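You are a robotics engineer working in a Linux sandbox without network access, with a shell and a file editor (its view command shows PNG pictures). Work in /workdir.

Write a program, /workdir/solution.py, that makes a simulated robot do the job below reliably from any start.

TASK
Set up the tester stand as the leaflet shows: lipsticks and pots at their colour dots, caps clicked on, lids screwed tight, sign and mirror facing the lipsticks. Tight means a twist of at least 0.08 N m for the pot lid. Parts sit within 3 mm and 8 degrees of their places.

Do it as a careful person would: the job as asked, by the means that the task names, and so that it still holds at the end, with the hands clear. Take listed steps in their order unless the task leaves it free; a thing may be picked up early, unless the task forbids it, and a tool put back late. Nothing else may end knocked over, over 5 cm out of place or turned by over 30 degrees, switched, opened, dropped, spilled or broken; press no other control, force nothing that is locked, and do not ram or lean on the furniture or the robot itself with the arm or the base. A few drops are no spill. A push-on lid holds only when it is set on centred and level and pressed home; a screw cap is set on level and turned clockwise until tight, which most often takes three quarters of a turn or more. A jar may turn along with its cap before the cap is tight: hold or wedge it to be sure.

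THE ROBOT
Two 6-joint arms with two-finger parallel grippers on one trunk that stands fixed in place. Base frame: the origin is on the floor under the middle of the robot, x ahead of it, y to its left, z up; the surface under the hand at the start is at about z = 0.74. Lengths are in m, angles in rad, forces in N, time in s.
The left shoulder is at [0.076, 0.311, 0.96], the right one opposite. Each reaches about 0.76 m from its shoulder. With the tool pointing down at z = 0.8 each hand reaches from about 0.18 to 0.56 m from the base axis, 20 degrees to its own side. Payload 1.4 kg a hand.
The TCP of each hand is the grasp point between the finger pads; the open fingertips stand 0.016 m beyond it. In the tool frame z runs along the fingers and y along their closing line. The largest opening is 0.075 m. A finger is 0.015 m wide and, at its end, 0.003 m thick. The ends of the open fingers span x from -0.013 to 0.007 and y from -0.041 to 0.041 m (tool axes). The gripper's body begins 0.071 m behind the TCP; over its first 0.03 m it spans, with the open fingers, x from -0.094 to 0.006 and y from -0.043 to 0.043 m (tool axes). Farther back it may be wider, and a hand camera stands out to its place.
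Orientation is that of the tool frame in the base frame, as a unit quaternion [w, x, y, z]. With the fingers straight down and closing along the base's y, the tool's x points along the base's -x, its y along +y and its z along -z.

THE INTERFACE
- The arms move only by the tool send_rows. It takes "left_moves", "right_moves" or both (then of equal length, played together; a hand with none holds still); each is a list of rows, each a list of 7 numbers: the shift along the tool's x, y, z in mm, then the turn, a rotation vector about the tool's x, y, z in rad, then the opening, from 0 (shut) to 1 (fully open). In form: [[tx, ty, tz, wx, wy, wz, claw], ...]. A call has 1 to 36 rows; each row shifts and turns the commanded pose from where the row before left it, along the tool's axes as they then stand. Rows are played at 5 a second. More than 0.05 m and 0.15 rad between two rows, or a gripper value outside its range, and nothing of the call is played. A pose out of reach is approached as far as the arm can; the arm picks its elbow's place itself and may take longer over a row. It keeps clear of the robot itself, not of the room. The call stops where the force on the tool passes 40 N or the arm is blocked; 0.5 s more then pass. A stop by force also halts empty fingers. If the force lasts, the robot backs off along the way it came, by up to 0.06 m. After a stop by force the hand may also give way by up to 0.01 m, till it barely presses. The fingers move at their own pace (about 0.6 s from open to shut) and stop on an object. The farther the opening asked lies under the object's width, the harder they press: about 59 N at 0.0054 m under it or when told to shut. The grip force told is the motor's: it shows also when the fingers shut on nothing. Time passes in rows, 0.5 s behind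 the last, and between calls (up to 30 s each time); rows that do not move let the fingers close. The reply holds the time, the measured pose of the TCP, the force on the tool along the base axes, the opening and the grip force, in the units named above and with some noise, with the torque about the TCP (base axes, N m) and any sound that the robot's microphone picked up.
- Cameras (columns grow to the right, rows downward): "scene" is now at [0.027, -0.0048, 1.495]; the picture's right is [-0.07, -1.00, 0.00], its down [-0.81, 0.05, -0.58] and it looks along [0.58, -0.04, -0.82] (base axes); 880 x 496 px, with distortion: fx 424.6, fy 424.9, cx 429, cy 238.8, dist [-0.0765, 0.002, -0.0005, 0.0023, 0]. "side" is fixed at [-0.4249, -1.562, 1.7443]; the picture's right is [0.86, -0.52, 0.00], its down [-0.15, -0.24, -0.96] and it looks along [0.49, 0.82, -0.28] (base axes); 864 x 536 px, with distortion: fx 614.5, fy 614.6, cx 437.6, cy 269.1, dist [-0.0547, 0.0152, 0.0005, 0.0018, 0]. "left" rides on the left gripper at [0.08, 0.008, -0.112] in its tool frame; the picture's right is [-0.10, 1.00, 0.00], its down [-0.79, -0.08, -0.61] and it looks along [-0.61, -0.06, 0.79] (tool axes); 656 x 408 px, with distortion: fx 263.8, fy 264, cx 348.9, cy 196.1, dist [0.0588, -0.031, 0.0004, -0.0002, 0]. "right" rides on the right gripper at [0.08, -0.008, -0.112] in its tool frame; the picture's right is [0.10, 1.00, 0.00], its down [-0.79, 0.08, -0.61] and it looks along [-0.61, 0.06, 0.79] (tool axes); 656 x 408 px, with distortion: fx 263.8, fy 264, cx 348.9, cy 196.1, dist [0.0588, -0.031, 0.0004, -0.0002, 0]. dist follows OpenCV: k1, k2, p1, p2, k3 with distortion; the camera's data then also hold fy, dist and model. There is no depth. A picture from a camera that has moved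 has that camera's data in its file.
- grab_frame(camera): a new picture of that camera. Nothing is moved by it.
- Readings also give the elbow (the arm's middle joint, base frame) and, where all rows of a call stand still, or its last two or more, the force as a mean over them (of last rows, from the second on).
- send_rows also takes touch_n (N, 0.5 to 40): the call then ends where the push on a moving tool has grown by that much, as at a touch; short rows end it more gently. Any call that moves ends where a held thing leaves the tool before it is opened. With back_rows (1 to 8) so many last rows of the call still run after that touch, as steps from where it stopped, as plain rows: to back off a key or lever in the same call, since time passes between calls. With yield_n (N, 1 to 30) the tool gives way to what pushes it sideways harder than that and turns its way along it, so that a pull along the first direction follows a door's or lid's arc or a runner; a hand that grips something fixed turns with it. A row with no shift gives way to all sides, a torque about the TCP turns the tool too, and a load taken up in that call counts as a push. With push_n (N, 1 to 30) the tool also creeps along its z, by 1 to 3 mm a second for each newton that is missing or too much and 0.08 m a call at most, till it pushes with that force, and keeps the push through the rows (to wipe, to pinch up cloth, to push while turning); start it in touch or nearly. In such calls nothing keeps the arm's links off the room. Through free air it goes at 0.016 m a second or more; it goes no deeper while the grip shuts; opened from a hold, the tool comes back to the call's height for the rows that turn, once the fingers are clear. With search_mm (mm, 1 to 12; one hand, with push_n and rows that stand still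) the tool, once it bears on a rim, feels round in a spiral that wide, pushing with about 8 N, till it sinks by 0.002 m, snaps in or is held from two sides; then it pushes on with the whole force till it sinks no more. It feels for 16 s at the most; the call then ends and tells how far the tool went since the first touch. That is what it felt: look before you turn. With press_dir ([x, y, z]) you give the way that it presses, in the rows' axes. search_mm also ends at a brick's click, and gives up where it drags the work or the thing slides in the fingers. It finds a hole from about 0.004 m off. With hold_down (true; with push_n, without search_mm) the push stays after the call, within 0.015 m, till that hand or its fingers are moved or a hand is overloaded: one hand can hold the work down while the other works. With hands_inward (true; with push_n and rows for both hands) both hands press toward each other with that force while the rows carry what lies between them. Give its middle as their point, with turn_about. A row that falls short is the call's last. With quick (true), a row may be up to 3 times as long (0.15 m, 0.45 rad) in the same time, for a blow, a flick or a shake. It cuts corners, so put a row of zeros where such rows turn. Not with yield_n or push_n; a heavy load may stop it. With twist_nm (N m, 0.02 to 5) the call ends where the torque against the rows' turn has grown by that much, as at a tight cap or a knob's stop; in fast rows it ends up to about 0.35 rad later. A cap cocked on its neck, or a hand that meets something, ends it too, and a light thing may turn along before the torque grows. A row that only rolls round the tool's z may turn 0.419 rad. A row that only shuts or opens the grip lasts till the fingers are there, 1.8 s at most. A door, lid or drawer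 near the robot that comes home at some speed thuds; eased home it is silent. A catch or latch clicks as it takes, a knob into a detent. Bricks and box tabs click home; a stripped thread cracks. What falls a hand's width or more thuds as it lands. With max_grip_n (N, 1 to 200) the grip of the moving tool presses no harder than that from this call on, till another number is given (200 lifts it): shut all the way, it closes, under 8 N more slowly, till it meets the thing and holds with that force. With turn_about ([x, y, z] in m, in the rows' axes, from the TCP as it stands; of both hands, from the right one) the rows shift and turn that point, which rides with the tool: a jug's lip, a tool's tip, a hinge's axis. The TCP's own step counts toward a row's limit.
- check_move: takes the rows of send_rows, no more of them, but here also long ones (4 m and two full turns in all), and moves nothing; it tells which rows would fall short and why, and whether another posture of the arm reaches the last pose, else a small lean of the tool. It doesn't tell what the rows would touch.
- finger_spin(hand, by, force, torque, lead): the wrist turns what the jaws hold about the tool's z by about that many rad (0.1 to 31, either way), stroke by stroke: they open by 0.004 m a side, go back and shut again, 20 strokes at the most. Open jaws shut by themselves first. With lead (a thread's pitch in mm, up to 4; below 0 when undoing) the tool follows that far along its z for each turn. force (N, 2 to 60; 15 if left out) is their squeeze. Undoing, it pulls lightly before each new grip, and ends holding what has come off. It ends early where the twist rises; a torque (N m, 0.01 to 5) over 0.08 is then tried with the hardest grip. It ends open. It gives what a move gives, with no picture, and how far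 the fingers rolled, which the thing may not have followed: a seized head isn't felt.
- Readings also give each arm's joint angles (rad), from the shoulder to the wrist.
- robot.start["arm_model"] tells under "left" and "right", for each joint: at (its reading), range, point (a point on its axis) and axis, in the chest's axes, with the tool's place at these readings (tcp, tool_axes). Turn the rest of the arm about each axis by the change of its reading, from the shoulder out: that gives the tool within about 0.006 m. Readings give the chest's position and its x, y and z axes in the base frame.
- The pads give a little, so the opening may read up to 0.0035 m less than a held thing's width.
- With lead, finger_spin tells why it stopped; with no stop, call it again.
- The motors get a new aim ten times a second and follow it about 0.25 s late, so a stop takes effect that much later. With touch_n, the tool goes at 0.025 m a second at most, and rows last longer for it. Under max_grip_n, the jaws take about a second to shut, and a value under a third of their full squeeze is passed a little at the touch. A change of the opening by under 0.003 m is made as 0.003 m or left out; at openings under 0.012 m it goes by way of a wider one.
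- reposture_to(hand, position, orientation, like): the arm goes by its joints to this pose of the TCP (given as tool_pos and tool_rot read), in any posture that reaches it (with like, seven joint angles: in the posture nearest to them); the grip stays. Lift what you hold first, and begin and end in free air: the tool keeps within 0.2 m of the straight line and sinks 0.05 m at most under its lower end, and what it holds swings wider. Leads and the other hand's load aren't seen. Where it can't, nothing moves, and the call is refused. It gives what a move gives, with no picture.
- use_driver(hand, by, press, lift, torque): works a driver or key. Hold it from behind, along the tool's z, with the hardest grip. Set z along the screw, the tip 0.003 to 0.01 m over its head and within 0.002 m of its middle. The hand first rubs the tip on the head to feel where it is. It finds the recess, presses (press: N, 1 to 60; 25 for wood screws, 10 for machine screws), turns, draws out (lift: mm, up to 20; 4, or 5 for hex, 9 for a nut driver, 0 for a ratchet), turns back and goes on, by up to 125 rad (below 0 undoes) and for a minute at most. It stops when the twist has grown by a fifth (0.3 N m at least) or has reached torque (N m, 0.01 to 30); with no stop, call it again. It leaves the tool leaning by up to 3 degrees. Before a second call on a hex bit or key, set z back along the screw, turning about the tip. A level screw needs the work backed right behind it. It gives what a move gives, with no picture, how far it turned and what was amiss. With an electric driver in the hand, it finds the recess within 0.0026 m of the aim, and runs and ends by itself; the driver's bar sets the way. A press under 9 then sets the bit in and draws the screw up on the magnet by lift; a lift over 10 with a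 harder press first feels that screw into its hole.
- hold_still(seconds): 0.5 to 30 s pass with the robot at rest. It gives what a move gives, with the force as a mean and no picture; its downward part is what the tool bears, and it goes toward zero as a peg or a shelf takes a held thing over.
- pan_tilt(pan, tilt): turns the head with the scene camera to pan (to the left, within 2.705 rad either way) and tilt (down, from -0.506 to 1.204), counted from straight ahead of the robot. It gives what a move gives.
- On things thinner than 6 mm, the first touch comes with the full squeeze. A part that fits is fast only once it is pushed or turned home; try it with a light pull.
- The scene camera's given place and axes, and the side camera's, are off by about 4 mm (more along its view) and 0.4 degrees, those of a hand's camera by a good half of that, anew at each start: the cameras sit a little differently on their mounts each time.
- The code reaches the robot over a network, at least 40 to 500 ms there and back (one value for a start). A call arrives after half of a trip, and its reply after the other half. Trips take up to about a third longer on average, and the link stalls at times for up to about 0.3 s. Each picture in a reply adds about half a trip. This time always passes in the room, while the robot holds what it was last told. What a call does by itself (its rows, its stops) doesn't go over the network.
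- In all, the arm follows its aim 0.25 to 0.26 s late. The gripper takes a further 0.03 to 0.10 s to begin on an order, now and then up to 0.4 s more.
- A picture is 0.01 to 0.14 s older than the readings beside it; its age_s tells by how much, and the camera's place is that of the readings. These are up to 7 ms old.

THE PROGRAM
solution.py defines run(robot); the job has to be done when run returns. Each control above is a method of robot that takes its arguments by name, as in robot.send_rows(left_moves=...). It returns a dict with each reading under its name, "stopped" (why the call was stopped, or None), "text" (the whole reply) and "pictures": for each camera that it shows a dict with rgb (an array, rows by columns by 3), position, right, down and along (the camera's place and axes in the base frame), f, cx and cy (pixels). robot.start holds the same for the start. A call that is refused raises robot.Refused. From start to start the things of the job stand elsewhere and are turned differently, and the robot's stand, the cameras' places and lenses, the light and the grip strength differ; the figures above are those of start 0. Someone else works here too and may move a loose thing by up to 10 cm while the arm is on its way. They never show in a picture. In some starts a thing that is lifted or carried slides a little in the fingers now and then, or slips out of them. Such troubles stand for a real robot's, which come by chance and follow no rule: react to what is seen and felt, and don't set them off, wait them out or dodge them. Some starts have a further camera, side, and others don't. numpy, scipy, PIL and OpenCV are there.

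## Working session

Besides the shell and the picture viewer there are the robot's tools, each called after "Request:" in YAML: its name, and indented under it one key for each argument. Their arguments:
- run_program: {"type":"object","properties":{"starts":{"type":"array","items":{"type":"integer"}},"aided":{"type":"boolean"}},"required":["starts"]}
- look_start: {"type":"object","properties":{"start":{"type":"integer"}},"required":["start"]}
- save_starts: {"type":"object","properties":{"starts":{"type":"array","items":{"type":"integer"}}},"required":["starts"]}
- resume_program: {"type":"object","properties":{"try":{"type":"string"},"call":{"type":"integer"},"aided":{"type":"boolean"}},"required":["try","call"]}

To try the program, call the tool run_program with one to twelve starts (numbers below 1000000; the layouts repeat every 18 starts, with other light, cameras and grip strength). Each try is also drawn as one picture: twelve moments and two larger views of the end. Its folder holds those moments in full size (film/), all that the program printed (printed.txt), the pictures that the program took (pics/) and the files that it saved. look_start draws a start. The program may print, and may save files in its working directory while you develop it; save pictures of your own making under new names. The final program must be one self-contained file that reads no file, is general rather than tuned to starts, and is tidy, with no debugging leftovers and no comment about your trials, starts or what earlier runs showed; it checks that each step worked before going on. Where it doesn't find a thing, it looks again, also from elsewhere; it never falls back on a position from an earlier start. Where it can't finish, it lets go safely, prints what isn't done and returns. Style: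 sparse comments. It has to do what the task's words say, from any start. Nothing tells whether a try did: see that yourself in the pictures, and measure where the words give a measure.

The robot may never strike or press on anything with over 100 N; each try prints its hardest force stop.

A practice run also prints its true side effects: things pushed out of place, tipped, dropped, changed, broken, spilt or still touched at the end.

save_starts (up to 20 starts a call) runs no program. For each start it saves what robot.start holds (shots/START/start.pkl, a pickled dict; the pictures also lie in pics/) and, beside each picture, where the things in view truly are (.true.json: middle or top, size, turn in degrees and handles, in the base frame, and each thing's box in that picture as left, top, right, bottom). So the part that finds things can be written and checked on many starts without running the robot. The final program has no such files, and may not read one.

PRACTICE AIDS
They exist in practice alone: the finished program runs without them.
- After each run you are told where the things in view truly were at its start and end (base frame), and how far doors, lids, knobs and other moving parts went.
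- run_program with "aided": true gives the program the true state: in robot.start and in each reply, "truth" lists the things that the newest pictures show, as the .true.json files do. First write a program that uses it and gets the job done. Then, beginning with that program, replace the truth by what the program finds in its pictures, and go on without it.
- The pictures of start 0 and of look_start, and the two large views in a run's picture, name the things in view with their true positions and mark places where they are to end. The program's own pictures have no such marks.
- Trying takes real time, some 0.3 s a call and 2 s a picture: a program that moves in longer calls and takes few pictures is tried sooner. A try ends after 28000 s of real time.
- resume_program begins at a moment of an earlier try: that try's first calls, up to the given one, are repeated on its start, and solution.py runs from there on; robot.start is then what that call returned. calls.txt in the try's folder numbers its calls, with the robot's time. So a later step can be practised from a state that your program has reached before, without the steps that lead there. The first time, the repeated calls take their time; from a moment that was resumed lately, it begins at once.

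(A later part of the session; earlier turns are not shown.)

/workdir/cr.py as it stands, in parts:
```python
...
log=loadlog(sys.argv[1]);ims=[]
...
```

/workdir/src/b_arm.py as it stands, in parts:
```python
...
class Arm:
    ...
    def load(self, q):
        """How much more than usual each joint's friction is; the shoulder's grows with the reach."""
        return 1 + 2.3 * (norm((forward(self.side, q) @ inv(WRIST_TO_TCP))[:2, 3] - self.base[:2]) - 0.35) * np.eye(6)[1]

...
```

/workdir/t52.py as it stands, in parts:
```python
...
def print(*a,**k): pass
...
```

```bash
cd /workdir && cat src/g_kinds.py src/i_plan.py
```

```text
# ---------------------------------------------------------------- the parts and their places

class Kind:
    """A sort of part. Holds are pairs of height and width in mm; only the first serves to seat it."""

    def __init__(self, name, shape, hand, holds, squeeze, lean, clue=None, tilts=None, count=1):
        self.name, self.shape, self.hand, self.holds, self.squeeze = name, shape, hand, holds, squeeze
        self.lean, self.clue, self.tilts, self.count = lean, clue, tilts, count


POTS = [Kind(shade + " pot", pot(shade), "right", [(23, 35.6), (12, 35.6), (34, 29)], 30, 30, (shade, [0.025], None), (0, 90, 180))
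        for shade in ("green", "yellow", "blue")]
LIDS = Kind("lid", LID, "right", [(10, 34.6), (4, 34.6), (0.5, 34.6)], 20, 0, ("gold", [0.016], None), (0, 90), 3)
SWAB_CUP = Kind("swab cup", CUP, "right", [(36, 32.8), (26, 32.8), (44, 32.8), (13, 32.8)], 30, 30, ("copper", [0.027], None),
                (0, 50, 90))
LIPSTICKS = [Kind(shade + " lipstick", lipstick(shade), "left", [(23, 18.6), (15, 18.6), (39, 14.6)], 20, 30,
                  ("gold", [0.013, 0.042], shade), (0, 30, 60, 90))
             for shade in ("red", "orange", "pink", "purple", "brown")]
CAPS = Kind("cap", CAP, "left", [(28, 20), (20, 20), (35, 20)], 14, 20, ("clear", [0.017, 0.049], None), (0, 90, 180), 5)
THE_MIRROR = Kind("mirror", MIRROR, "right", [], 8, 30)
THE_SIGN = Kind("sign", SIGN, "left", [], 8, 30)
KINDS = [THE_MIRROR, THE_SIGN, *POTS, SWAB_CUP, LIDS, *(LIPSTICKS[i] for i in (0, 2, 3, 1, 4)), CAPS]
LEAST_SCORE = 0.3
# what is fixed on the mats, in their own frames: the plates' holders and the lipsticks' hoops
HOLDERS = {THE_SIGN: (0, (0, 0.089, 0.006)), THE_MIRROR: (1, (0.044, 0.089, 0.006))}
HOOPS = np.array([(25, -36, 6), (-25, -36, 6), (75, -96, 6), (0, -96, 6), (-75, -96, 6)]) * MM


def kinds_for(arm):
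    return [kind for kind in KINDS if kind.hand == arm.name]


class Seat:
    """A place in the stand's frame, with the height at which a part's foot first meets it."""

    def __init__(self, kind, x, y, floor, rim, beneath=None):
        self.kind, self.beneath = kind, beneath
        self.T, self.depth = frame(np.array([x, y, floor]) * MM), (rim - floor) * MM

    def reach(self, grasp):
        """How deep the part goes in before the fingers have to let go."""
        return self.depth if self.beneath else min(self.depth, grasp.height - 9 * MM)


HOLE_FLOOR, SLOT_FLOOR = 10, 20
POT_SEATS = [Seat(kind, x, POCKET_Y, DECK, POCKET_TOP) for kind, x in zip(POTS, POCKETS)]
LIPSTICK_SEATS = [Seat(kind, x, HOLE_Y, HOLE_FLOOR, STEP_TOP) for kind, x in zip(LIPSTICKS, HOLES)]
STEPS = [POT_SEATS,
         [Seat(LIDS, x, POCKET_Y, DECK + 28.6, DECK + 35.6, seat) for x, seat in zip(POCKETS, POT_SEATS)],
         [Seat(SWAB_CUP, RING, POCKET_Y, DECK, POCKET_TOP)],
         LIPSTICK_SEATS,
         [Seat(CAPS, x, HOLE_Y, HOLE_FLOOR + 30, HOLE_FLOOR + 68, seat) for x, seat in zip(HOLES, LIPSTICK_SEATS)],
         [Seat(THE_MIRROR, 86, SLOT_Y, SLOT_FLOOR, RAIL_TOP)],
         [Seat(THE_SIGN, -48, SLOT_Y, SLOT_FLOOR, RAIL_TOP)]]
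SPARE_SLOT = Seat(THE_MIRROR, -20, SLOT_Y, SLOT_FLOOR, RAIL_TOP)


class Part:
    def __init__(self, kind, T, seat=None):
        self.kind, self.shape, self.T, self.seat = kind, kind.shape, T, seat

    def middle(self):
        return apply(self.T, self.shape.middle)

    def core(self):
        return apply(self.T, np.outer((0.1, 0.3, 0.5, 0.7, 0.9), self.shape.size * EZ))

    def flipped(self):
        return self.T @ frame(self.shape.size * EZ, rot(np.pi * EX))

    def settle(self, seats, stand):
        """Takes the part as seated if it sits straight in one of the seats; a lid may still be high and askew."""
        for seat in seats if self.kind is not CAPS else ():
            off = inv(stand @ seat.T) @ self.T
            miss = apply(off, self.shape.middle) - self.shape.middle
            if (norm(miss - 4 * MM * EZ) < 0.008 and off[2, 2] > 0.94) if seat.beneath else (norm(miss) < 0.004 and off[2, 2] > 0.985):
                self.T, self.seat = stand @ seat.T, seat

    def solid(self):
        return solid(self.T, np.maximum(self.shape.size, (0, 0.01, 0)), self.shape.round)

    def hide(self, view):
        view.hide(apply(self.T, self.shape.hull), 1)


class Table:
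    """What is known of the things on the table."""

    def __init__(self, view, stand):
        self.stand, self.parts, self.failures, self.handy, self.margin = stand, [], [], {}, 2 * MM
        mats = find_mats(view)
        self.bins = [find_fixture(view, BIN, apply(mat, np.array([x, -0.035, 0])), 0.008) for mat, x in zip(mats, (-0.241, 0.241))]
        self.leaflet = find_fixture(view, LEAFLET, (mats[0] + mats[1])[:2, 3] / 2 + (0.24, 0), 0.07, np.radians(30),
                                    np.arange(-2, 3) * 0.04)

    def see_mats(self, view):
        self.mats = find_mats(view)
        self.fixed = [ROBOT_PLATE, block((-0.21, 0, 0), (0.21, 0.1, 0.3), self.leaflet)]
        self.fixed += [solid(T, BIN.size + 0.004) for T in self.bins]
        self.fixed += [solid(self.mats[0] @ frame(at), (0.029, 0.029, 0.008), True) for at in HOOPS]
        self.fixed += [solid(self.holder(kind), (0.8 * kind.shape.size[0], 0.02, 0.012)) for kind in HOLDERS]

    def place_stand(self, T):
        T = flattened(T)
        for part in self.parts:
            if part.seat:
                part.T = T @ inv(self.stand) @ part.T
        self.stand = T

    def obstacles(self, *without):
        boxes = [block(low, high, self.stand) for low, high in STAND_OUTLINE]
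        return self.fixed + boxes + [part.solid() for part in self.parts if part not in without]

    def in_the_way(self):
        """The obstacles to the stand as it slides over the table."""
        mats = [solid(mat, MAT.size + 0.026 * EZ) for mat in self.mats]
        return self.fixed + mats + [part.solid() for part in self.parts if not self.on_stand(part)]

    def loose(self, kind):
        return [part for part in self.parts if part.kind is kind and part.seat in (None, SPARE_SLOT)]

    def sitter(self, seat):
        return next((part for part in self.parts if part.seat is seat), None)

    def missing(self, kind):
        return kind.count - sum(part.kind is kind for part in self.parts)

    def holder(self, kind):
        mat, at = HOLDERS[kind]
        return self.mats[mat] @ frame(at)

    def failed_at(self, T, turn=0.4):
        """How often a try has failed with the tool near this pose."""
        return sum(norm((T - F)[:3, 3]) < 0.035 and norm(rotvec(T[:3, :3].T @ F[:3, :3])) <= turn for F in self.failures)

    def on_stand(self, part):
        return (np.abs(apply(inv(self.stand), part.middle())[:2]) < STAND.size[:2] / 2).all()

    def blocked(self, seat, part):
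        """Whether a loose part other than this one lies where the seat's part belongs."""
        room = Part(seat.kind, self.stand @ seat.T).solid()
        return any(distances(other.core(), room).min() < other.shape.size[1] / 2 + 0.003
                   for other in self.parts if not other.seat and other is not part)

    def candidates(self, views, kind, perched):
        """Scores and poses of what may be parts of this kind; those where a try has failed count for less."""
        if kind is CAPS:
            views = [self.without_glare(view, perched) for view in views]
        obstacles = self.fixed if perched else self.obstacles()
        found = [search(kind.shape, views, self.mats, spot, kind.tilts, perched)
                 for spot in likely_spots(views, kind.clue, obstacles, 3 * self.missing(kind) + 1, perched)]
        if perched: print("perched", kind.name, [(round(score, 2), T is not None and apply(T, kind.shape.middle).round(3)) for score, T in found])
        return [(score * 0.8 ** self.failed_at(T, np.pi), T) for score, T in found if score > LEAST_SCORE
                and (perched or clearance(Part(kind, T).core()[1:], obstacles) > 0.002)]

    def identify(self, views, kinds, seats=()):
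        """Finds the loose parts of these kinds anew, the clear cases first. A part for one of the seats may have
        fallen into it, or be perched on something."""
        def note(part):
            self.parts.append(part)
            for view in views if part.kind is not THE_SIGN else ():
                part.hide(view)

        keep_views(views)
        views, before, self.parts = [view.copy() for view in views], self.parts, []
        for part in before:
            if part.seat or part.kind not in kinds:
                note(part)
        for strict, kind in itertools.product((True, False), kinds):
            astray = [seat for seat in seats if seat.kind is kind and not strict]
            for seat in astray:
                if kind is not CAPS and self.missing(kind) and self.seated(seat, views):
                    note(Part(kind, self.stand @ seat.T, seat))
            if self.missing(kind) <= 0 or strict and kind is CAPS:
                continue
            if kind in HOLDERS:
                places = [self.holder(kind)] + [part.T for part in before if part.kind is kind]
                found = [pair for T in places if (pair := find_plate(kind.shape, views, T, 0.012))[0] > LEAST_SCORE]
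            else:
                found = [pair for pair in self.candidates(views, kind, False) if pair[0] > 0.45 * strict]
                if astray and (kind is not CAPS or all(score < LEAST_SCORE for score, _ in found)):
                    found += self.candidates(views, kind, True)
            for score, T in sorted(found, key=lambda pair: -pair[0]):
                part = Part(kind, T)
                part.settle([seat for seat in astray if not self.sitter(seat)], self.stand)
                if self.missing(kind) and (part.seat or clearance(part.core()[1:], [other.solid() for other in self.parts]) > 0.002):
                    print("found", kind.name, round(score, 2), part.middle(), T[:3, 2].round(2), bool(part.seat))
                    note(part)

    def without_glare(self, view, keep_stand):
        """The view without what a clear cap could be mistaken for."""
        view = view.copy()
        for at in HOOPS:
            view.hide(apply(self.mats[0], round_edge(at / MM + 7 * EZ, 14, 1, 12)[:, :3]), 1)
        if not keep_stand:
            view.hide(apply(self.stand, STAND.hull), 1)
        view.hide(apply(self.leaflet, LEAFLET.hull), 1)
        for part in self.parts:
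            part.hide(view)
        return view

    def seated(self, seat, views):
        """Whether the right part shows in the seat, and no better askew; a plate has to show in the first view."""
        part = Part(seat.kind, self.stand @ seat.T)
        if seat.kind in HOLDERS:
            score = find_plate(part.shape.sunk(seat.depth), views[:1], part.T, 0.006)[0]
            print("seated", seat.kind.name, round(score, 2))
            return score > 0.33
        centre, R = part.middle(), part.T[:3, :3]
        views = best_views([self.unhidden(view, part) for view in views], centre, 3)
        if not views:
            return False
        score = part.shape.score(views, R, centre[None], 0.0005)[0]
        for step in (0.002, 0.001):
            askew, centre, R, _ = climb(part.shape, views, self.mats, centre, R, step, PERCHED)
        print("seated", seat.kind.name, round(score, 2), round(askew + 0.08, 2), ((centre - part.middle()) * 1e3).round(), R[:2, 2].round(2))
        return score > max(0.34, askew)

    def around(self, part):
        """The obstacles other than the part and what it sits on or bears."""
        return self.obstacles(*(other for other in self.parts if norm((other.middle() - part.middle())[:2]) < 0.008))

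    def in_sight(self, part, eye):
        points = apply(part.T, part.shape.middle + np.outer((-0.3, 0, 0.3, 0.45), part.shape.size * EZ))
        return 1 - screened(points, eye, self.around(part)).mean()

    def unhidden(self, view, part):
        """The view without what stands before the part."""
        view, eye, reach = view.copy(), view.T[:3, 3], norm(part.shape.size) / 2 + 0.02
        across = unit(np.cross(part.middle() - eye, view.T[:3, 1]))
        points = part.middle() + lattice(reach, reach / 16)[:, :2] @ (across, unit(np.cross(part.middle() - eye, across)))
        radius = int(view.f[0] * reach / 16 / norm(part.middle() - eye)) + 1
        for u, v in view.project(points)[screened(points, eye, self.around(part))].astype(int).tolist():
            cv2.circle(view.free, (u, v), radius, 0, -1)
        return view

    def freedom(self, part):
        R, middle = part.T[:3, :3], part.middle()
        if middle[2] - part.shape.height(R) > level(self.mats, middle) + 0.004:
            return PERCHED
        return LEANING if norm(rotvec(levelled(part.shape, R) @ R.T)) > 0.12 else RESTING

    def spot(self, part, views):
        """Finds the part anew near where it was. A single view may only confirm its pose."""
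        views, shape = [self.unhidden(view, part) for view in views], part.shape
        if part.kind in HOLDERS:
            score, T = find_plate(shape, views, part.T, 0.012)
            print("spot plate", round(score, 2), (T - part.T)[:3, 3])
        else:
            centre, freedom = part.middle(), self.freedom(part)
            R = part.T[:3, :3] if freedom else levelled(shape, part.T[:3, :3])
            for step in (0.003, 0.002, 0.001):
                score, centre, R, _ = climb(shape, views, self.mats, centre, R, step, freedom)
            T, other = posed(shape, centre, R), search(shape, views, self.mats, centre, part.kind.tilts)
            if len(views) == 1 and (freedom == PERCHED or other[0] > score + 0.04 or norm(centre - part.middle()) > 0.006):
                return False
            if len(views) > 1 and (freedom == PERCHED or max(score, other[0]) < 0.4):
                other = max(other, search(shape, views, self.mats, centre, (), True), key=lambda found: found[0])
            print("spot", len(views), part.kind.name, round(score, 2), round(other[0], 2), (centre - part.middle()) * 1e3, freedom)
            score, T = other if other[0] > score + 0.04 else (score, T)
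        if score < LEAST_SCORE * (1.1 if len(views) == 1 else 0.7):
            return False
        # which face of a lid is the open one does not show
        part.T = Part(LIDS, T).flipped() if part.kind is LIDS and T[:3, 2] @ part.T[:3, 2] < 0 else T
        return True

    def sharpen(self, part, view):
        """Fits the part's edges where enough of it shows; tells whether it seems to be there still."""
        view = self.unhidden(view, part)
        shown = part.shape.match(view, part.T[:3, :3], part.middle()[None], 0)[1][0]
        lean = 0.05 if self.freedom(part) else 0.008
        ray = unit(part.middle() - view.T[:3, 3])
        slope = np.clip(0.25 * ray[:2] / max(-ray[2], 0.1), -1.5, 1.5)
        T, score = fit_shape(part.shape, view, part.T, np.eye(3), (0.004, 0.004, 0.001), (lean, lean, 0.1), slope)
        print("sharpen", round(score, 2), round(shown, 2), (apply(T, part.shape.middle) - part.middle()) * 1e3)
        if shown > 0.35 and score > 0.7 * LEAST_SCORE:
            sunk = level(self.mats, part.middle()) - apply(T, part.shape.hull)[:, 2].min()
            part.T = shifted(T, max(sunk - 1 * MM, 0) * EZ)
        return shown < 0.35 or score > 0.45 * LEAST_SCORE


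# ---------------------------------------------------------------- choosing grasps

SPINS = np.radians(np.arange(0, 360, 10))


class Grasp:
    """The tool's pose on a part when it closes (G), and once the pads have turned the part square to them."""

    def __init__(self, height, width, R, cost=0.0, skew=np.zeros(3), depth=6, aside=np.zeros(3)):
        lower = max(depth * -R[2, 2] + 6 * abs(R[2, 0]) - 6, 0)
        self.pad = (height + lower) * MM * EZ + aside
        self.square = frame(self.pad - R[:, 2] * (16 - depth) * MM, R)
        self.G = frame(self.pad, rot(skew)) @ frame(-self.pad) @ self.square
        self.height, self.width, self.cost, self.skew = height * MM, width * MM, cost, norm(skew)
        self.opening = round(self.width + 0.014 + 0.02 * self.skew, 3)
        self.key = (height, width, *R[2].round(2))


def side_grasps(kind, holds, leans):
    for (height, width), lean in itertools.product(holds, np.radians(leans)):
        for spin in SPINS[::9] if 35 < width < 36 else SPINS:
            yield height, width, rot(spin * EZ) @ pointing(0, lean), 0.1 * kind.holds.index((height, width))


def edge_grasps(ways):
    """The same grasps with the front edge of the pads, for a part that stands against a wall."""
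    for height, width, axes, cost in ways:
        yield height, width, axes, cost + 0.3, np.zeros(3), 6, -3.5 * MM * axes[:, 0]


def cramped_grasps(kind, R):
    """Grasps on a lying part that are shallow or askew, and those from end to end."""
    leans = [*range(-140, -39, 10), *range(40, 141, 10)]
    ends = [(kind.shape.size[2] / MM / 2, kind.shape.size[2] / MM, rot(spin * EZ) @ rot(np.pi / 2 * EY) @ rot(roll * EZ), 0.3)
            for spin in SPINS for roll in (np.pi / 2, -np.pi / 2)] if kind is CAPS else []
    for height, width, axes, cost in [*side_grasps(kind, kind.holds, leans), *ends]:
        if R[2] @ axes[:, 2] < -0.54 and abs(R[2] @ axes[:, 1]) < 0.4:
            for skew, depth in itertools.product((0, -0.2, 0.2) + (-0.45, 0.45) * bool(width < 40), (6, 3.5)):
                yield height, width, axes, cost + 1.5 * abs(skew) + 0.1 * (6 - depth), R[2] * skew, depth
                if width > 40 and depth < 6:
                    yield height, width, axes, cost + 1.5 * abs(skew) + 0.8, R[2] * skew, depth, R[2] * 0.005


def plate_grasps(kind):
    """A plate is pinched near enough to one end for the camera to see it; at a slant if an upright hand falls short."""
    for lean, spin, slant in itertools.product(np.radians(range(-10, 11, 5)), (0, np.pi), np.radians(range(-32, 33, 2))):
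        aside = -np.cos(spin) * max(kind.shape.size[0] / 2 - 0.055, 0)
        yield 87, 4, rot(spin * EZ) @ pointing(0, lean), 4 * abs(slant) + 2 * abs(lean), slant * EX, 6, aside * EX


def way_out(T):
    return unit(EZ - T[:3, 2])


def awkwardness(arm, T):
    """What a pose costs for its lean, its roll and its nearness to the joints' ends; None if out of reach."""
    q = arm.joints(T) if T[2, 2] < -0.54 else None
    if q is None or arm.joints(shifted(T, 0.018 * EZ)) is None:
        return None
    margin = min((q - Q_LOW).min(), (Q_HIGH - q).min())
    return (np.arccos(min(-T[2, 2], 1)) + 0.15 * abs(q[5]) + 0.1 * abs(q[4] - np.pi / 2) + 4 * max(0.08 - margin, 0)
            + max(1.05 - q[2], 0) + 3 * max(0.8 - q[2], 0))


class Planner:
    """Finds a grasp that works where a part lies and where it is to go."""

    def __init__(self, table, arm, part):
        self.table, self.arm, self.part, self.kind = table, arm, part, part.kind
        self.obstacles = table.obstacles(part)

    def tightness(self, T, opening, obstacles):
        """What a pose and the way to it cost for want of room; None if the hand does not fit."""
        points = apply(T, hand_points(opening))
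        over = points[:, 2] - level(self.table.mats, points)
        if over.min() < 1.5 * MM or over[hand_points(opening)[:, 2] < -0.02].min() < 6 * MM:
            return None
        gap = 0.009
        for back in (0, 0.012, 0.028, 0.05):
            gap = min(gap, clearance(points + way_out(T) * back, obstacles, 0.009))
            if gap < self.table.margin:
                return None
        q, over = self.arm.joints(T), self.arm.joints(shifted(T, 0.07 * EZ))
        room = min(self.arm.room(q), self.arm.room(q if over is None else over))
        if room < 0.015 or clearance(apply(self.arm.model(np.r_[q[:5], 0], 0), WRIST_POINTS), obstacles) < 0.012:
            return None
        return 14000 * (0.009 - gap) ** 2 + 25 * (0.05 - room) + 1.2 * self.table.failed_at(T)

    def landing(self, grasp, goals, obstacles):
        """The cost and the pose of the best of the goals for a part held in this way."""
        options = [(awkwardness(self.arm, goal @ grasp.square), goal) for goal in goals]
        best = None
        for cost, goal in sorted((pair for pair in options if pair[0] is not None), key=lambda pair: pair[0])[:14]:
            if best and best[0] < cost + 0.05:
                break
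            tight = self.tightness(goal @ grasp.square, round(grasp.width + 0.009, 3), obstacles)
            if tight is not None and (not best or cost + tight < best[0]):
                best = cost + tight, goal
        return best

    def transfer(self, T, ways, goals, obstacles):
        """The cheapest of cost, grasp and goal for the part at T; goals gives the poses to try for a grasp."""
        grasps = [Grasp(*way) for way in ways if T[2, :3] @ way[2][:, 2] < -0.54]
        options = [(awkwardness(self.arm, T @ grasp.G), grasp) for grasp in grasps]
        options = sorted(((cost + grasp.cost, grasp) for cost, grasp in options if cost is not None), key=lambda pair: pair[0])
        best, landings = None, {}
        for cost, grasp in options:
            key = grasp.key, self.kind in HOLDERS and grasp.square[1, 1] > 0
            if best and best[0] < cost + min(landing[0] for landing in landings.values() if landing) + 0.05:
                break
            if landings.get(key, True) is None:
                continue
            tight = self.tightness(T @ grasp.G, grasp.opening, self.obstacles)
            if tight is None or tight > 0.3:
                narrow = self.tightness(T @ grasp.G, round(grasp.opening - 0.006, 3), self.obstacles)
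                if narrow is not None and (tight is None or narrow + 0.2 < tight):
                    tight, grasp.opening = narrow + 0.2, round(grasp.opening - 0.006, 3)
            if tight is None:
                continue
            if T is self.part.T:
                tight += 0.6 * (1 - self.table.in_sight(self.part, (T @ grasp.G @ self.arm.mount)[:3, 3]))
                tight -= 600 * clearance(apply(T @ grasp.G, hand_points(grasp.width)), self.obstacles, 0.001) - 0.6
            if key not in landings:
                landings[key] = self.landing(grasp, goals(grasp), obstacles)
            if landings[key] and (not best or cost + tight + landings[key][0] < best[0]):
                best = cost + tight + landings[key][0], grasp
        landing = best and self.landing(best[1], goals(best[1]), obstacles)
        return landing and (*best, landing[1])

    def to_seat(self, seat):
        kind = self.kind
        spins = [0] if kind in HOLDERS else SPINS[::2] if kind.shape.round else SPINS[::9]
        ways = plate_grasps(kind) if kind in HOLDERS else side_grasps(kind, kind.holds[:1], range(-kind.lean, kind.lean + 1, 5))
        beneath = seat.beneath and self.table.sitter(seat.beneath)

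        def goals(grasp):
            return [self.table.stand @ seat.T @ upright(0, 0, seat.depth - seat.reach(grasp), spin) for spin in spins]

        return self.transfer(self.part.T, ways, goals, self.table.obstacles(self.part, beneath))

    def free_spots(self):
        spots = [np.array([x, -self.arm.side * y, TABLE]) for x in (0.35, 0.31, 0.39, 0.27) for y in (0.3, 0.25, 0.35, 0.2, 0.41)]
        obstacles = self.obstacles + [solid(mat, MAT.size) for mat in self.table.mats]
        return sorted(spots, key=lambda p: -round(clearance(p[None] + 0.005 * EZ, obstacles, 0.075), 2))[:3]

    def to_upright(self, T):
        goals = [upright(*p, spin) for p in self.free_spots() for spin in SPINS[::2]]
        ways = list(side_grasps(self.kind, self.kind.holds, range(-20 if T[2, 2] > 0.9 else -50, 56, 5)))
        ways += list(edge_grasps(ways)) if self.table.margin < 0 and T is self.part.T else []
        return self.transfer(T, ways, lambda grasp: goals, self.obstacles)

    def lying_poses(self):
        """Poses in which the part may be laid down near the robot, and whether it can be stood up from there."""
        shape, known = self.kind.shape, self.table.handy
        for spot, turn in itertools.product(self.free_spots(), (120, -120, 180, 100, -100, 145, -145, 60, -60, 25, -25)):
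            R = attitude(heading(spot - self.arm.base) + np.radians(turn), np.pi / 2)
            T, key = posed(shape, spot + shape.height(R) * EZ, R), (*shape.size, *spot, turn)
            if key not in known:
                known[key] = abs(turn) > 90 and bool(self.to_upright(T))
            yield T, known[key]

    def to_lying(self):
        plain = list(side_grasps(self.kind, self.kind.holds, [*range(-140, -49, 10), *range(50, 141, 10)]))
        for wanted, ways in itertools.product((True, False), (plain, list(cramped_grasps(self.kind, self.part.T[:3, :3])))):
            poses = [T for T, handy in self.lying_poses() if handy == wanted]
            found = self.transfer(self.part.T, ways, lambda grasp: [T @ upright(0, 0, 0, -heading(grasp.square[:3, 2])) for T in poses],
                                  self.obstacles)
            if found:
                return found[0] + 1.5 * (not wanted), *found[1:]
        return None

    def plan(self, seat):
        """The next move of the part toward its seat: cost, grasp, goal, and whether that is the seat."""
        blocked = self.table.blocked(seat, self.part)
        if blocked and not self.table.on_stand(self.part):
            return None
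        found = None if blocked else self.to_seat(seat)
        if found:
            return *found, True
        if self.kind not in HOLDERS:
            found = self.to_upright(self.part.T)
            if self.part.T[2, 2] < 0.9 and (not found or found[0] > 2.6):
                lying = self.to_lying()
                found = lying if not found or lying and lying[0] < found[0] and self.part.T[0, 3] > 0.42 else found
        return found and (found[0] + 1, *found[1:], False)
```

```bash
cd /workdir && cat cr.py; ls runs/048_start67/pics | sed -n 1,3p; ls runs/048_start67/pics | awk -F_ '$1>=984 && $1<=1010' | grep png | tr '\n' ' '; python - <<'E'
import pickle
L=pickle.load(open('/workdir/runs/048_start67/log.pkl','rb'))
print(type(L),len(L))
for i in range(992,1001):
    e=L[i]
    print(i,str(e)[:900])
E
```

```text
from lib import *
# cr.py RUN call[:x,y,w,h] ... crops
log=loadlog(sys.argv[1]);ims=[]
for a in sys.argv[2:]:
    c,_,b=a.partition(':');i=int(c)
    while log[i][0]!='grab_frame': i+=1
    im=cv2.imdecode(list(log[i][2]['pictures'].values())[0]['rgb'],-1)
    if b: x,y,w,h=map(int,b.split(','));im=zoom(im[y:y+h,x:x+w],440/w)
    im=im.copy();cv2.putText(im,str(i),(5,20),0,.7,(0,255,255),2);ims.append(im)
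show(tile(ims,min(len(ims),3 if ims[0].shape[1]<500 else 2)))
000_left.json
000_left.png
000_right.json
1001_left.png 1004_left.png 1007_left.png 1009_left.png 984_left.png 986_left.png 988_left.png 997_left.png 999_left.png <class 'list'> 1420
992 ('send_rows', {'right_moves': [[-4.2, -10.3, -4.8, 0.0307, -0.0268, -0.0017, np.float64(0.36)], [0.1, 0.6, 3.8, 0.0007, -0.0006, -0.0001, np.float64(0.36)], [0.1, 0.6, 3.7, 0.0006, -0.0007, -0.0, np.float64(0.36)], [0.1, 0.6, 3.8, 0.0007, -0.0007, -0.0001, np.float64(0.36)], [0.1, 0.7, 3.7, 0.0006, -0.0006, -0.0, np.float64(0.36)], [0.1, 0.7, 3.7, 0.0007, -0.0007, -0.0001, np.float64(0.36)]]}, {'stopped': None, 'text': "clock: 1866.7\nleft_tool_pos: [0.2336, 0.5177, 0.9688]\nleft_tool_rot: [0.033, -0.392, 0.919, 0.028]\nleft_force: [3.0, 2.8, 2.7]\nleft_wrist_torque: [-0.08, 0.06, 0.07]\nleft_gripper_width: 0.0289\nleft_gripper_force: 0.0\nleft_joint angles: [-0.874, 0.113, 0.0, 1.738, 1.204, 1.592, -0.068]\nleft_elbow: [0.0921, 0.3379, 1.2221]\nright_tool_pos: [0.6629, -0.4128, 0.8414]\nright_tool_rot: [0.16, -0.686, 0.693, -0.154]\nright_force: [-9.3, 1.2, -0.2]\nright_wrist_torque: [-
993 ('grab_frame', {'camera': 'right'}, {'stopped': None, 'text': 'taken', 'taken': '', 'pictures': {'right': {'position': array([ 0.6216, -0.4937,  0.9451]), 'right': array([-0.8983, -0.0876, -0.4306]), 'down': array([-0.3292,  0.783 ,  0.5277]), 'along': array([ 0.291 ,  0.6158, -0.7322]), 'f': 263.8, 'cx': 348.9, 'cy': 196.1, 'fy': 264.0, 'dist': array([ 0.0588, -0.031 ,  0.0004, -0.0002,  0.    ]), 'model': 'radial', 'age_s': 0.103, 'rgb': array([137,  80,  78, ...,  66,  96, 130], shape=(330376,), dtype=uint8)}}})
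994 ('send_rows', {'right_moves': [[-0.9, -12.5, -26.5, 0.0321, 0.0031, -0.0026, np.float64(0.36)], [-0.3, 2.0, -1.0, -0.0, 0.0, 0.0, np.float64(0.36)], [-0.3, 2.2, -1.0, -0.0001, 0.0, 0.0, np.float64(0.36)], [-0.3, 2.2, -1.0, 0.0, -0.0, 0.0, np.float64(0.36)], [-0.3, 2.3, -1.1, -0.0, -0.0, 0.0, np.float64(0.36)]]}, {'stopped': None, 'text': "clock: 1868.7\nleft_tool_pos: [0.2335, 0.5177, 0.9687]\nleft_tool_rot: [0.032, -0.392, 0.919, 0.028]\nleft_force: [3.1, 3.4, 1.6]\nleft_wrist_torque: [-0.01, 0.08, 0.04]\nleft_gripper_width: 0.0289\nleft_gripper_force: 0.1\nleft_joint angles: [-0.874, 0.113, 0.0, 1.738, 1.204, 1.592, -0.068]\nleft_elbow: [0.0921, 0.3379, 1.2221]\nright_tool_pos: [0.6553, -0.4111, 0.8428]\nright_tool_rot: [0.162, -0.686, 0.693, -0.154]\nright_force: [10.1, -1.9, -0.6]\nright_wrist_torque: [-0.07, 0.07, 0.05]\nright_gripper_width: 0.0269\nright_gripper_force: 0.1\nright_j
995 ('send_rows', {'right_moves': [[-0.0, 0.0, 0.0, -0.0, -0.0, 0.0, 0.0]], 'max_grip_n': 8}, {'stopped': None, 'text': "clock: 1870.8\nleft_tool_pos: [0.2335, 0.5176, 0.9686]\nleft_tool_rot: [0.033, -0.392, 0.919, 0.028]\nleft_force: [3.0, 3.2, 2.2]\nleft_mean force: [3.13, 3.03, 1.82]\nleft_wrist_torque: [-0.01, 0.06, 0.03]\nleft_gripper_width: 0.0289\nleft_gripper_force: 0.0\nleft_joint angles: [-0.874, 0.113, 0.0, 1.74, 1.204, 1.592, -0.068]\nleft_elbow: [0.0921, 0.3379, 1.2221]\nright_tool_pos: [0.6491, -0.4095, 0.8444]\nright_tool_rot: [0.158, -0.685, 0.696, -0.147]\nright_force: [3.4, -0.5, 2.3]\nright_mean force: [6.78, -1.5, -0.15]\nright_wrist_torque: [0.1, 0.51, -0.14]\nright_gripper_width: 0.0065\nright_gripper_force: 40.3\nright_joint angles: [-0.129, 1.009, 0.0, 0.949, 0.752, 1.503, -1.67]\nright_elbow: [0.301, -0.3318, 1.0999]\nright joints allow a turn about the tool's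 z of: 
996 ('send_rows', {'right_moves': [[9.5, -0.9, -13.9, -0.013, 0.0317, 0.0189, 0.0], [0.7, -1.3, -3.1, 0.0029, 0.0028, 0.0043, 0.0], [0.6, -1.2, -3.1, 0.0029, 0.0027, 0.0042, 0.0], [0.6, -1.3, -3.2, 0.0029, 0.0028, 0.0043, 0.0], [0.6, -1.2, -3.2, 0.003, 0.0027, 0.0043, 0.0], [0.6, -1.2, -3.1, 0.0029, 0.0028, 0.0043, 0.0], [0.4, -0.6, -3.2, 0.0007, 0.003, 0.005, 0.0], [0.4, -0.5, -3.3, 0.0007, 0.003, 0.0049, 0.0], [0.4, -0.6, -3.2, 0.0007, 0.003, 0.005, 0.0], [0.5, -0.5, -3.3, 0.0008, 0.003, 0.005, 0.0]]}, {'stopped': 'stopped in row 10 (right hand): the held thing left the tool; the commanded pose is now the measured one', 'text': "clock: 1874.0\nleft_tool_pos: [0.2334, 0.5174, 0.9685]\nleft_tool_rot: [0.032, -0.392, 0.919, 0.028]\nleft_force: [0.2, -0.1, -0.2]\nleft_wrist_torque: [0.0, 0.0, -0.02]\nleft_gripper_width: 0.0289\nleft_gripper_force: 0.1\nleft_joint angles: [-0.874, 0.113, 0.0, 1
997 ('reposture_to', {'hand': 'right', 'position': [0.6435594671727862, -0.4152193580674239, 0.8733911361700566], 'like': [-0.13392906239020191, 0.9590862354666411, 0.0, 0.9336133627006826, 0.8060310009428048, 1.5250422464441398, -1.631994131375751], 'orientation': [0.15663874932204574, -0.6678105187692525, 0.7108591789089277, -0.15547553181414905]}, {'stopped': None, 'text': 'clock: 1874.8\nleft_tool_pos: [0.2334, 0.5174, 0.9684]\nleft_tool_rot: [0.032, -0.392, 0.919, 0.028]\nleft_force: [-0.3, -0.5, 0.1]\nleft_wrist_torque: [0.01, 0.0, 0.01]\nleft_gripper_width: 0.0289\nleft_gripper_force: 0.0\nleft_joint angles: [-0.874, 0.113, 0.0, 1.74, 1.204, 1.592, -0.068]\nleft_elbow: [0.0921, 0.3379, 1.2221]\nright_tool_pos: [0.6436, -0.4145, 0.8736]\nright_tool_rot: [0.156, -0.668, 0.71, -0.156]\nright_force: [1.2, 0.0, 0.9]\nright_wrist_torque: [0.01, 0.04, 0.02]\nright_gripper_width: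 0.0\nright_g
998 ('send_rows', {'right_moves': [[0.0, 0.0, 0.0, 0.0, 0.0, 0.0, 0.0]], 'max_grip_n': 200}, {'stopped': None, 'text': "clock: 1875.7\nleft_tool_pos: [0.2334, 0.5174, 0.9684]\nleft_tool_rot: [0.032, -0.392, 0.919, 0.028]\nleft_force: [0.5, 0.6, -0.4]\nleft_mean force: [0.23, -0.07, 0.16]\nleft_wrist_torque: [-0.05, 0.0, -0.01]\nleft_gripper_width: 0.0289\nleft_gripper_force: 0.1\nleft_joint angles: [-0.874, 0.113, 0.0, 1.74, 1.204, 1.592, -0.068]\nleft_elbow: [0.0921, 0.3379, 1.2221]\nright_tool_pos: [0.6436, -0.4145, 0.8735]\nright_tool_rot: [0.156, -0.668, 0.71, -0.156]\nright_force: [1.5, -1.4, 0.8]\nright_mean force: [1.42, 0.0, 0.37]\nright_wrist_torque: [0.04, -0.04, -0.01]\nright_gripper_width: 0.0\nright_gripper_force: 25.7\nright_joint angles: [-0.133, 0.96, 0.0, 0.934, 0.806, 1.525, -1.632]\nright_elbow: [0.294, -0.3311, 1.1121]\nright joints allow a turn about the tool's z of: [0.
999 ('send_rows', {'right_moves': [[0.0, 0.0, 0.0, 0.0, 0.0, 0.0, 0.0]]}, {'stopped': None, 'text': "clock: 1876.5\nleft_tool_pos: [0.2334, 0.5174, 0.9684]\nleft_tool_rot: [0.032, -0.392, 0.919, 0.028]\nleft_force: [-0.6, 0.0, 0.1]\nleft_mean force: [0.33, 0.45, 0.01]\nleft_wrist_torque: [0.01, 0.0, 0.02]\nleft_gripper_width: 0.0289\nleft_gripper_force: 0.0\nleft_joint angles: [-0.874, 0.113, 0.0, 1.74, 1.204, 1.592, -0.068]\nleft_elbow: [0.0921, 0.3379, 1.2221]\nright_tool_pos: [0.6436, -0.4145, 0.8735]\nright_tool_rot: [0.156, -0.669, 0.71, -0.155]\nright_force: [2.1, 0.5, 0.7]\nright_mean force: [1.1, -0.51, 0.45]\nright_wrist_torque: [0.01, 0.0, 0.01]\nright_gripper_width: 0.0\nright_gripper_force: 26.0\nright_joint angles: [-0.133, 0.96, 0.0, 0.934, 0.806, 1.525, -1.632]\nright_elbow: [0.294, -0.3311, 1.1121]\nright joints allow a turn about the tool's z of: [0.698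, -0.349]\nchest posit
1000 ('send_rows', {'right_moves': [[0.0, 0.0, 0.0, 0.0, 0.0, 0.0, 0.18666666666666668]], 'max_grip_n': 200}, {'stopped': None, 'text': "clock: 1877.6\nleft_tool_pos: [0.2334, 0.5174, 0.9684]\nleft_tool_rot: [0.032, -0.392, 0.919, 0.028]\nleft_force: [0.2, -1.0, 0.3]\nleft_mean force: [0.4, 0.21, 0.27]\nleft_wrist_torque: [0.0, 0.03, -0.01]\nleft_gripper_width: 0.0289\nleft_gripper_force: 0.1\nleft_joint angles: [-0.874, 0.113, 0.0, 1.74, 1.204, 1.592, -0.068]\nleft_elbow: [0.0921, 0.3379, 1.2221]\nright_tool_pos: [0.6435, -0.415, 0.8735]\nright_tool_rot: [0.156, -0.668, 0.711, -0.155]\nright_force: [-0.4, -0.4, 0.5]\nright_mean force: [0.3, 0.01, 0.17]\nright_wrist_torque: [0.01, 0.01, -0.01]\nright_gripper_width: 0.0139\nright_gripper_force: 0.1\nright_joint angles: [-0.134, 0.96, 0.0, 0.934, 0.806, 1.525, -1.632]\nright_elbow: [0.294, -0.3311, 1.1121]\nright joints allow a turn about the t
```

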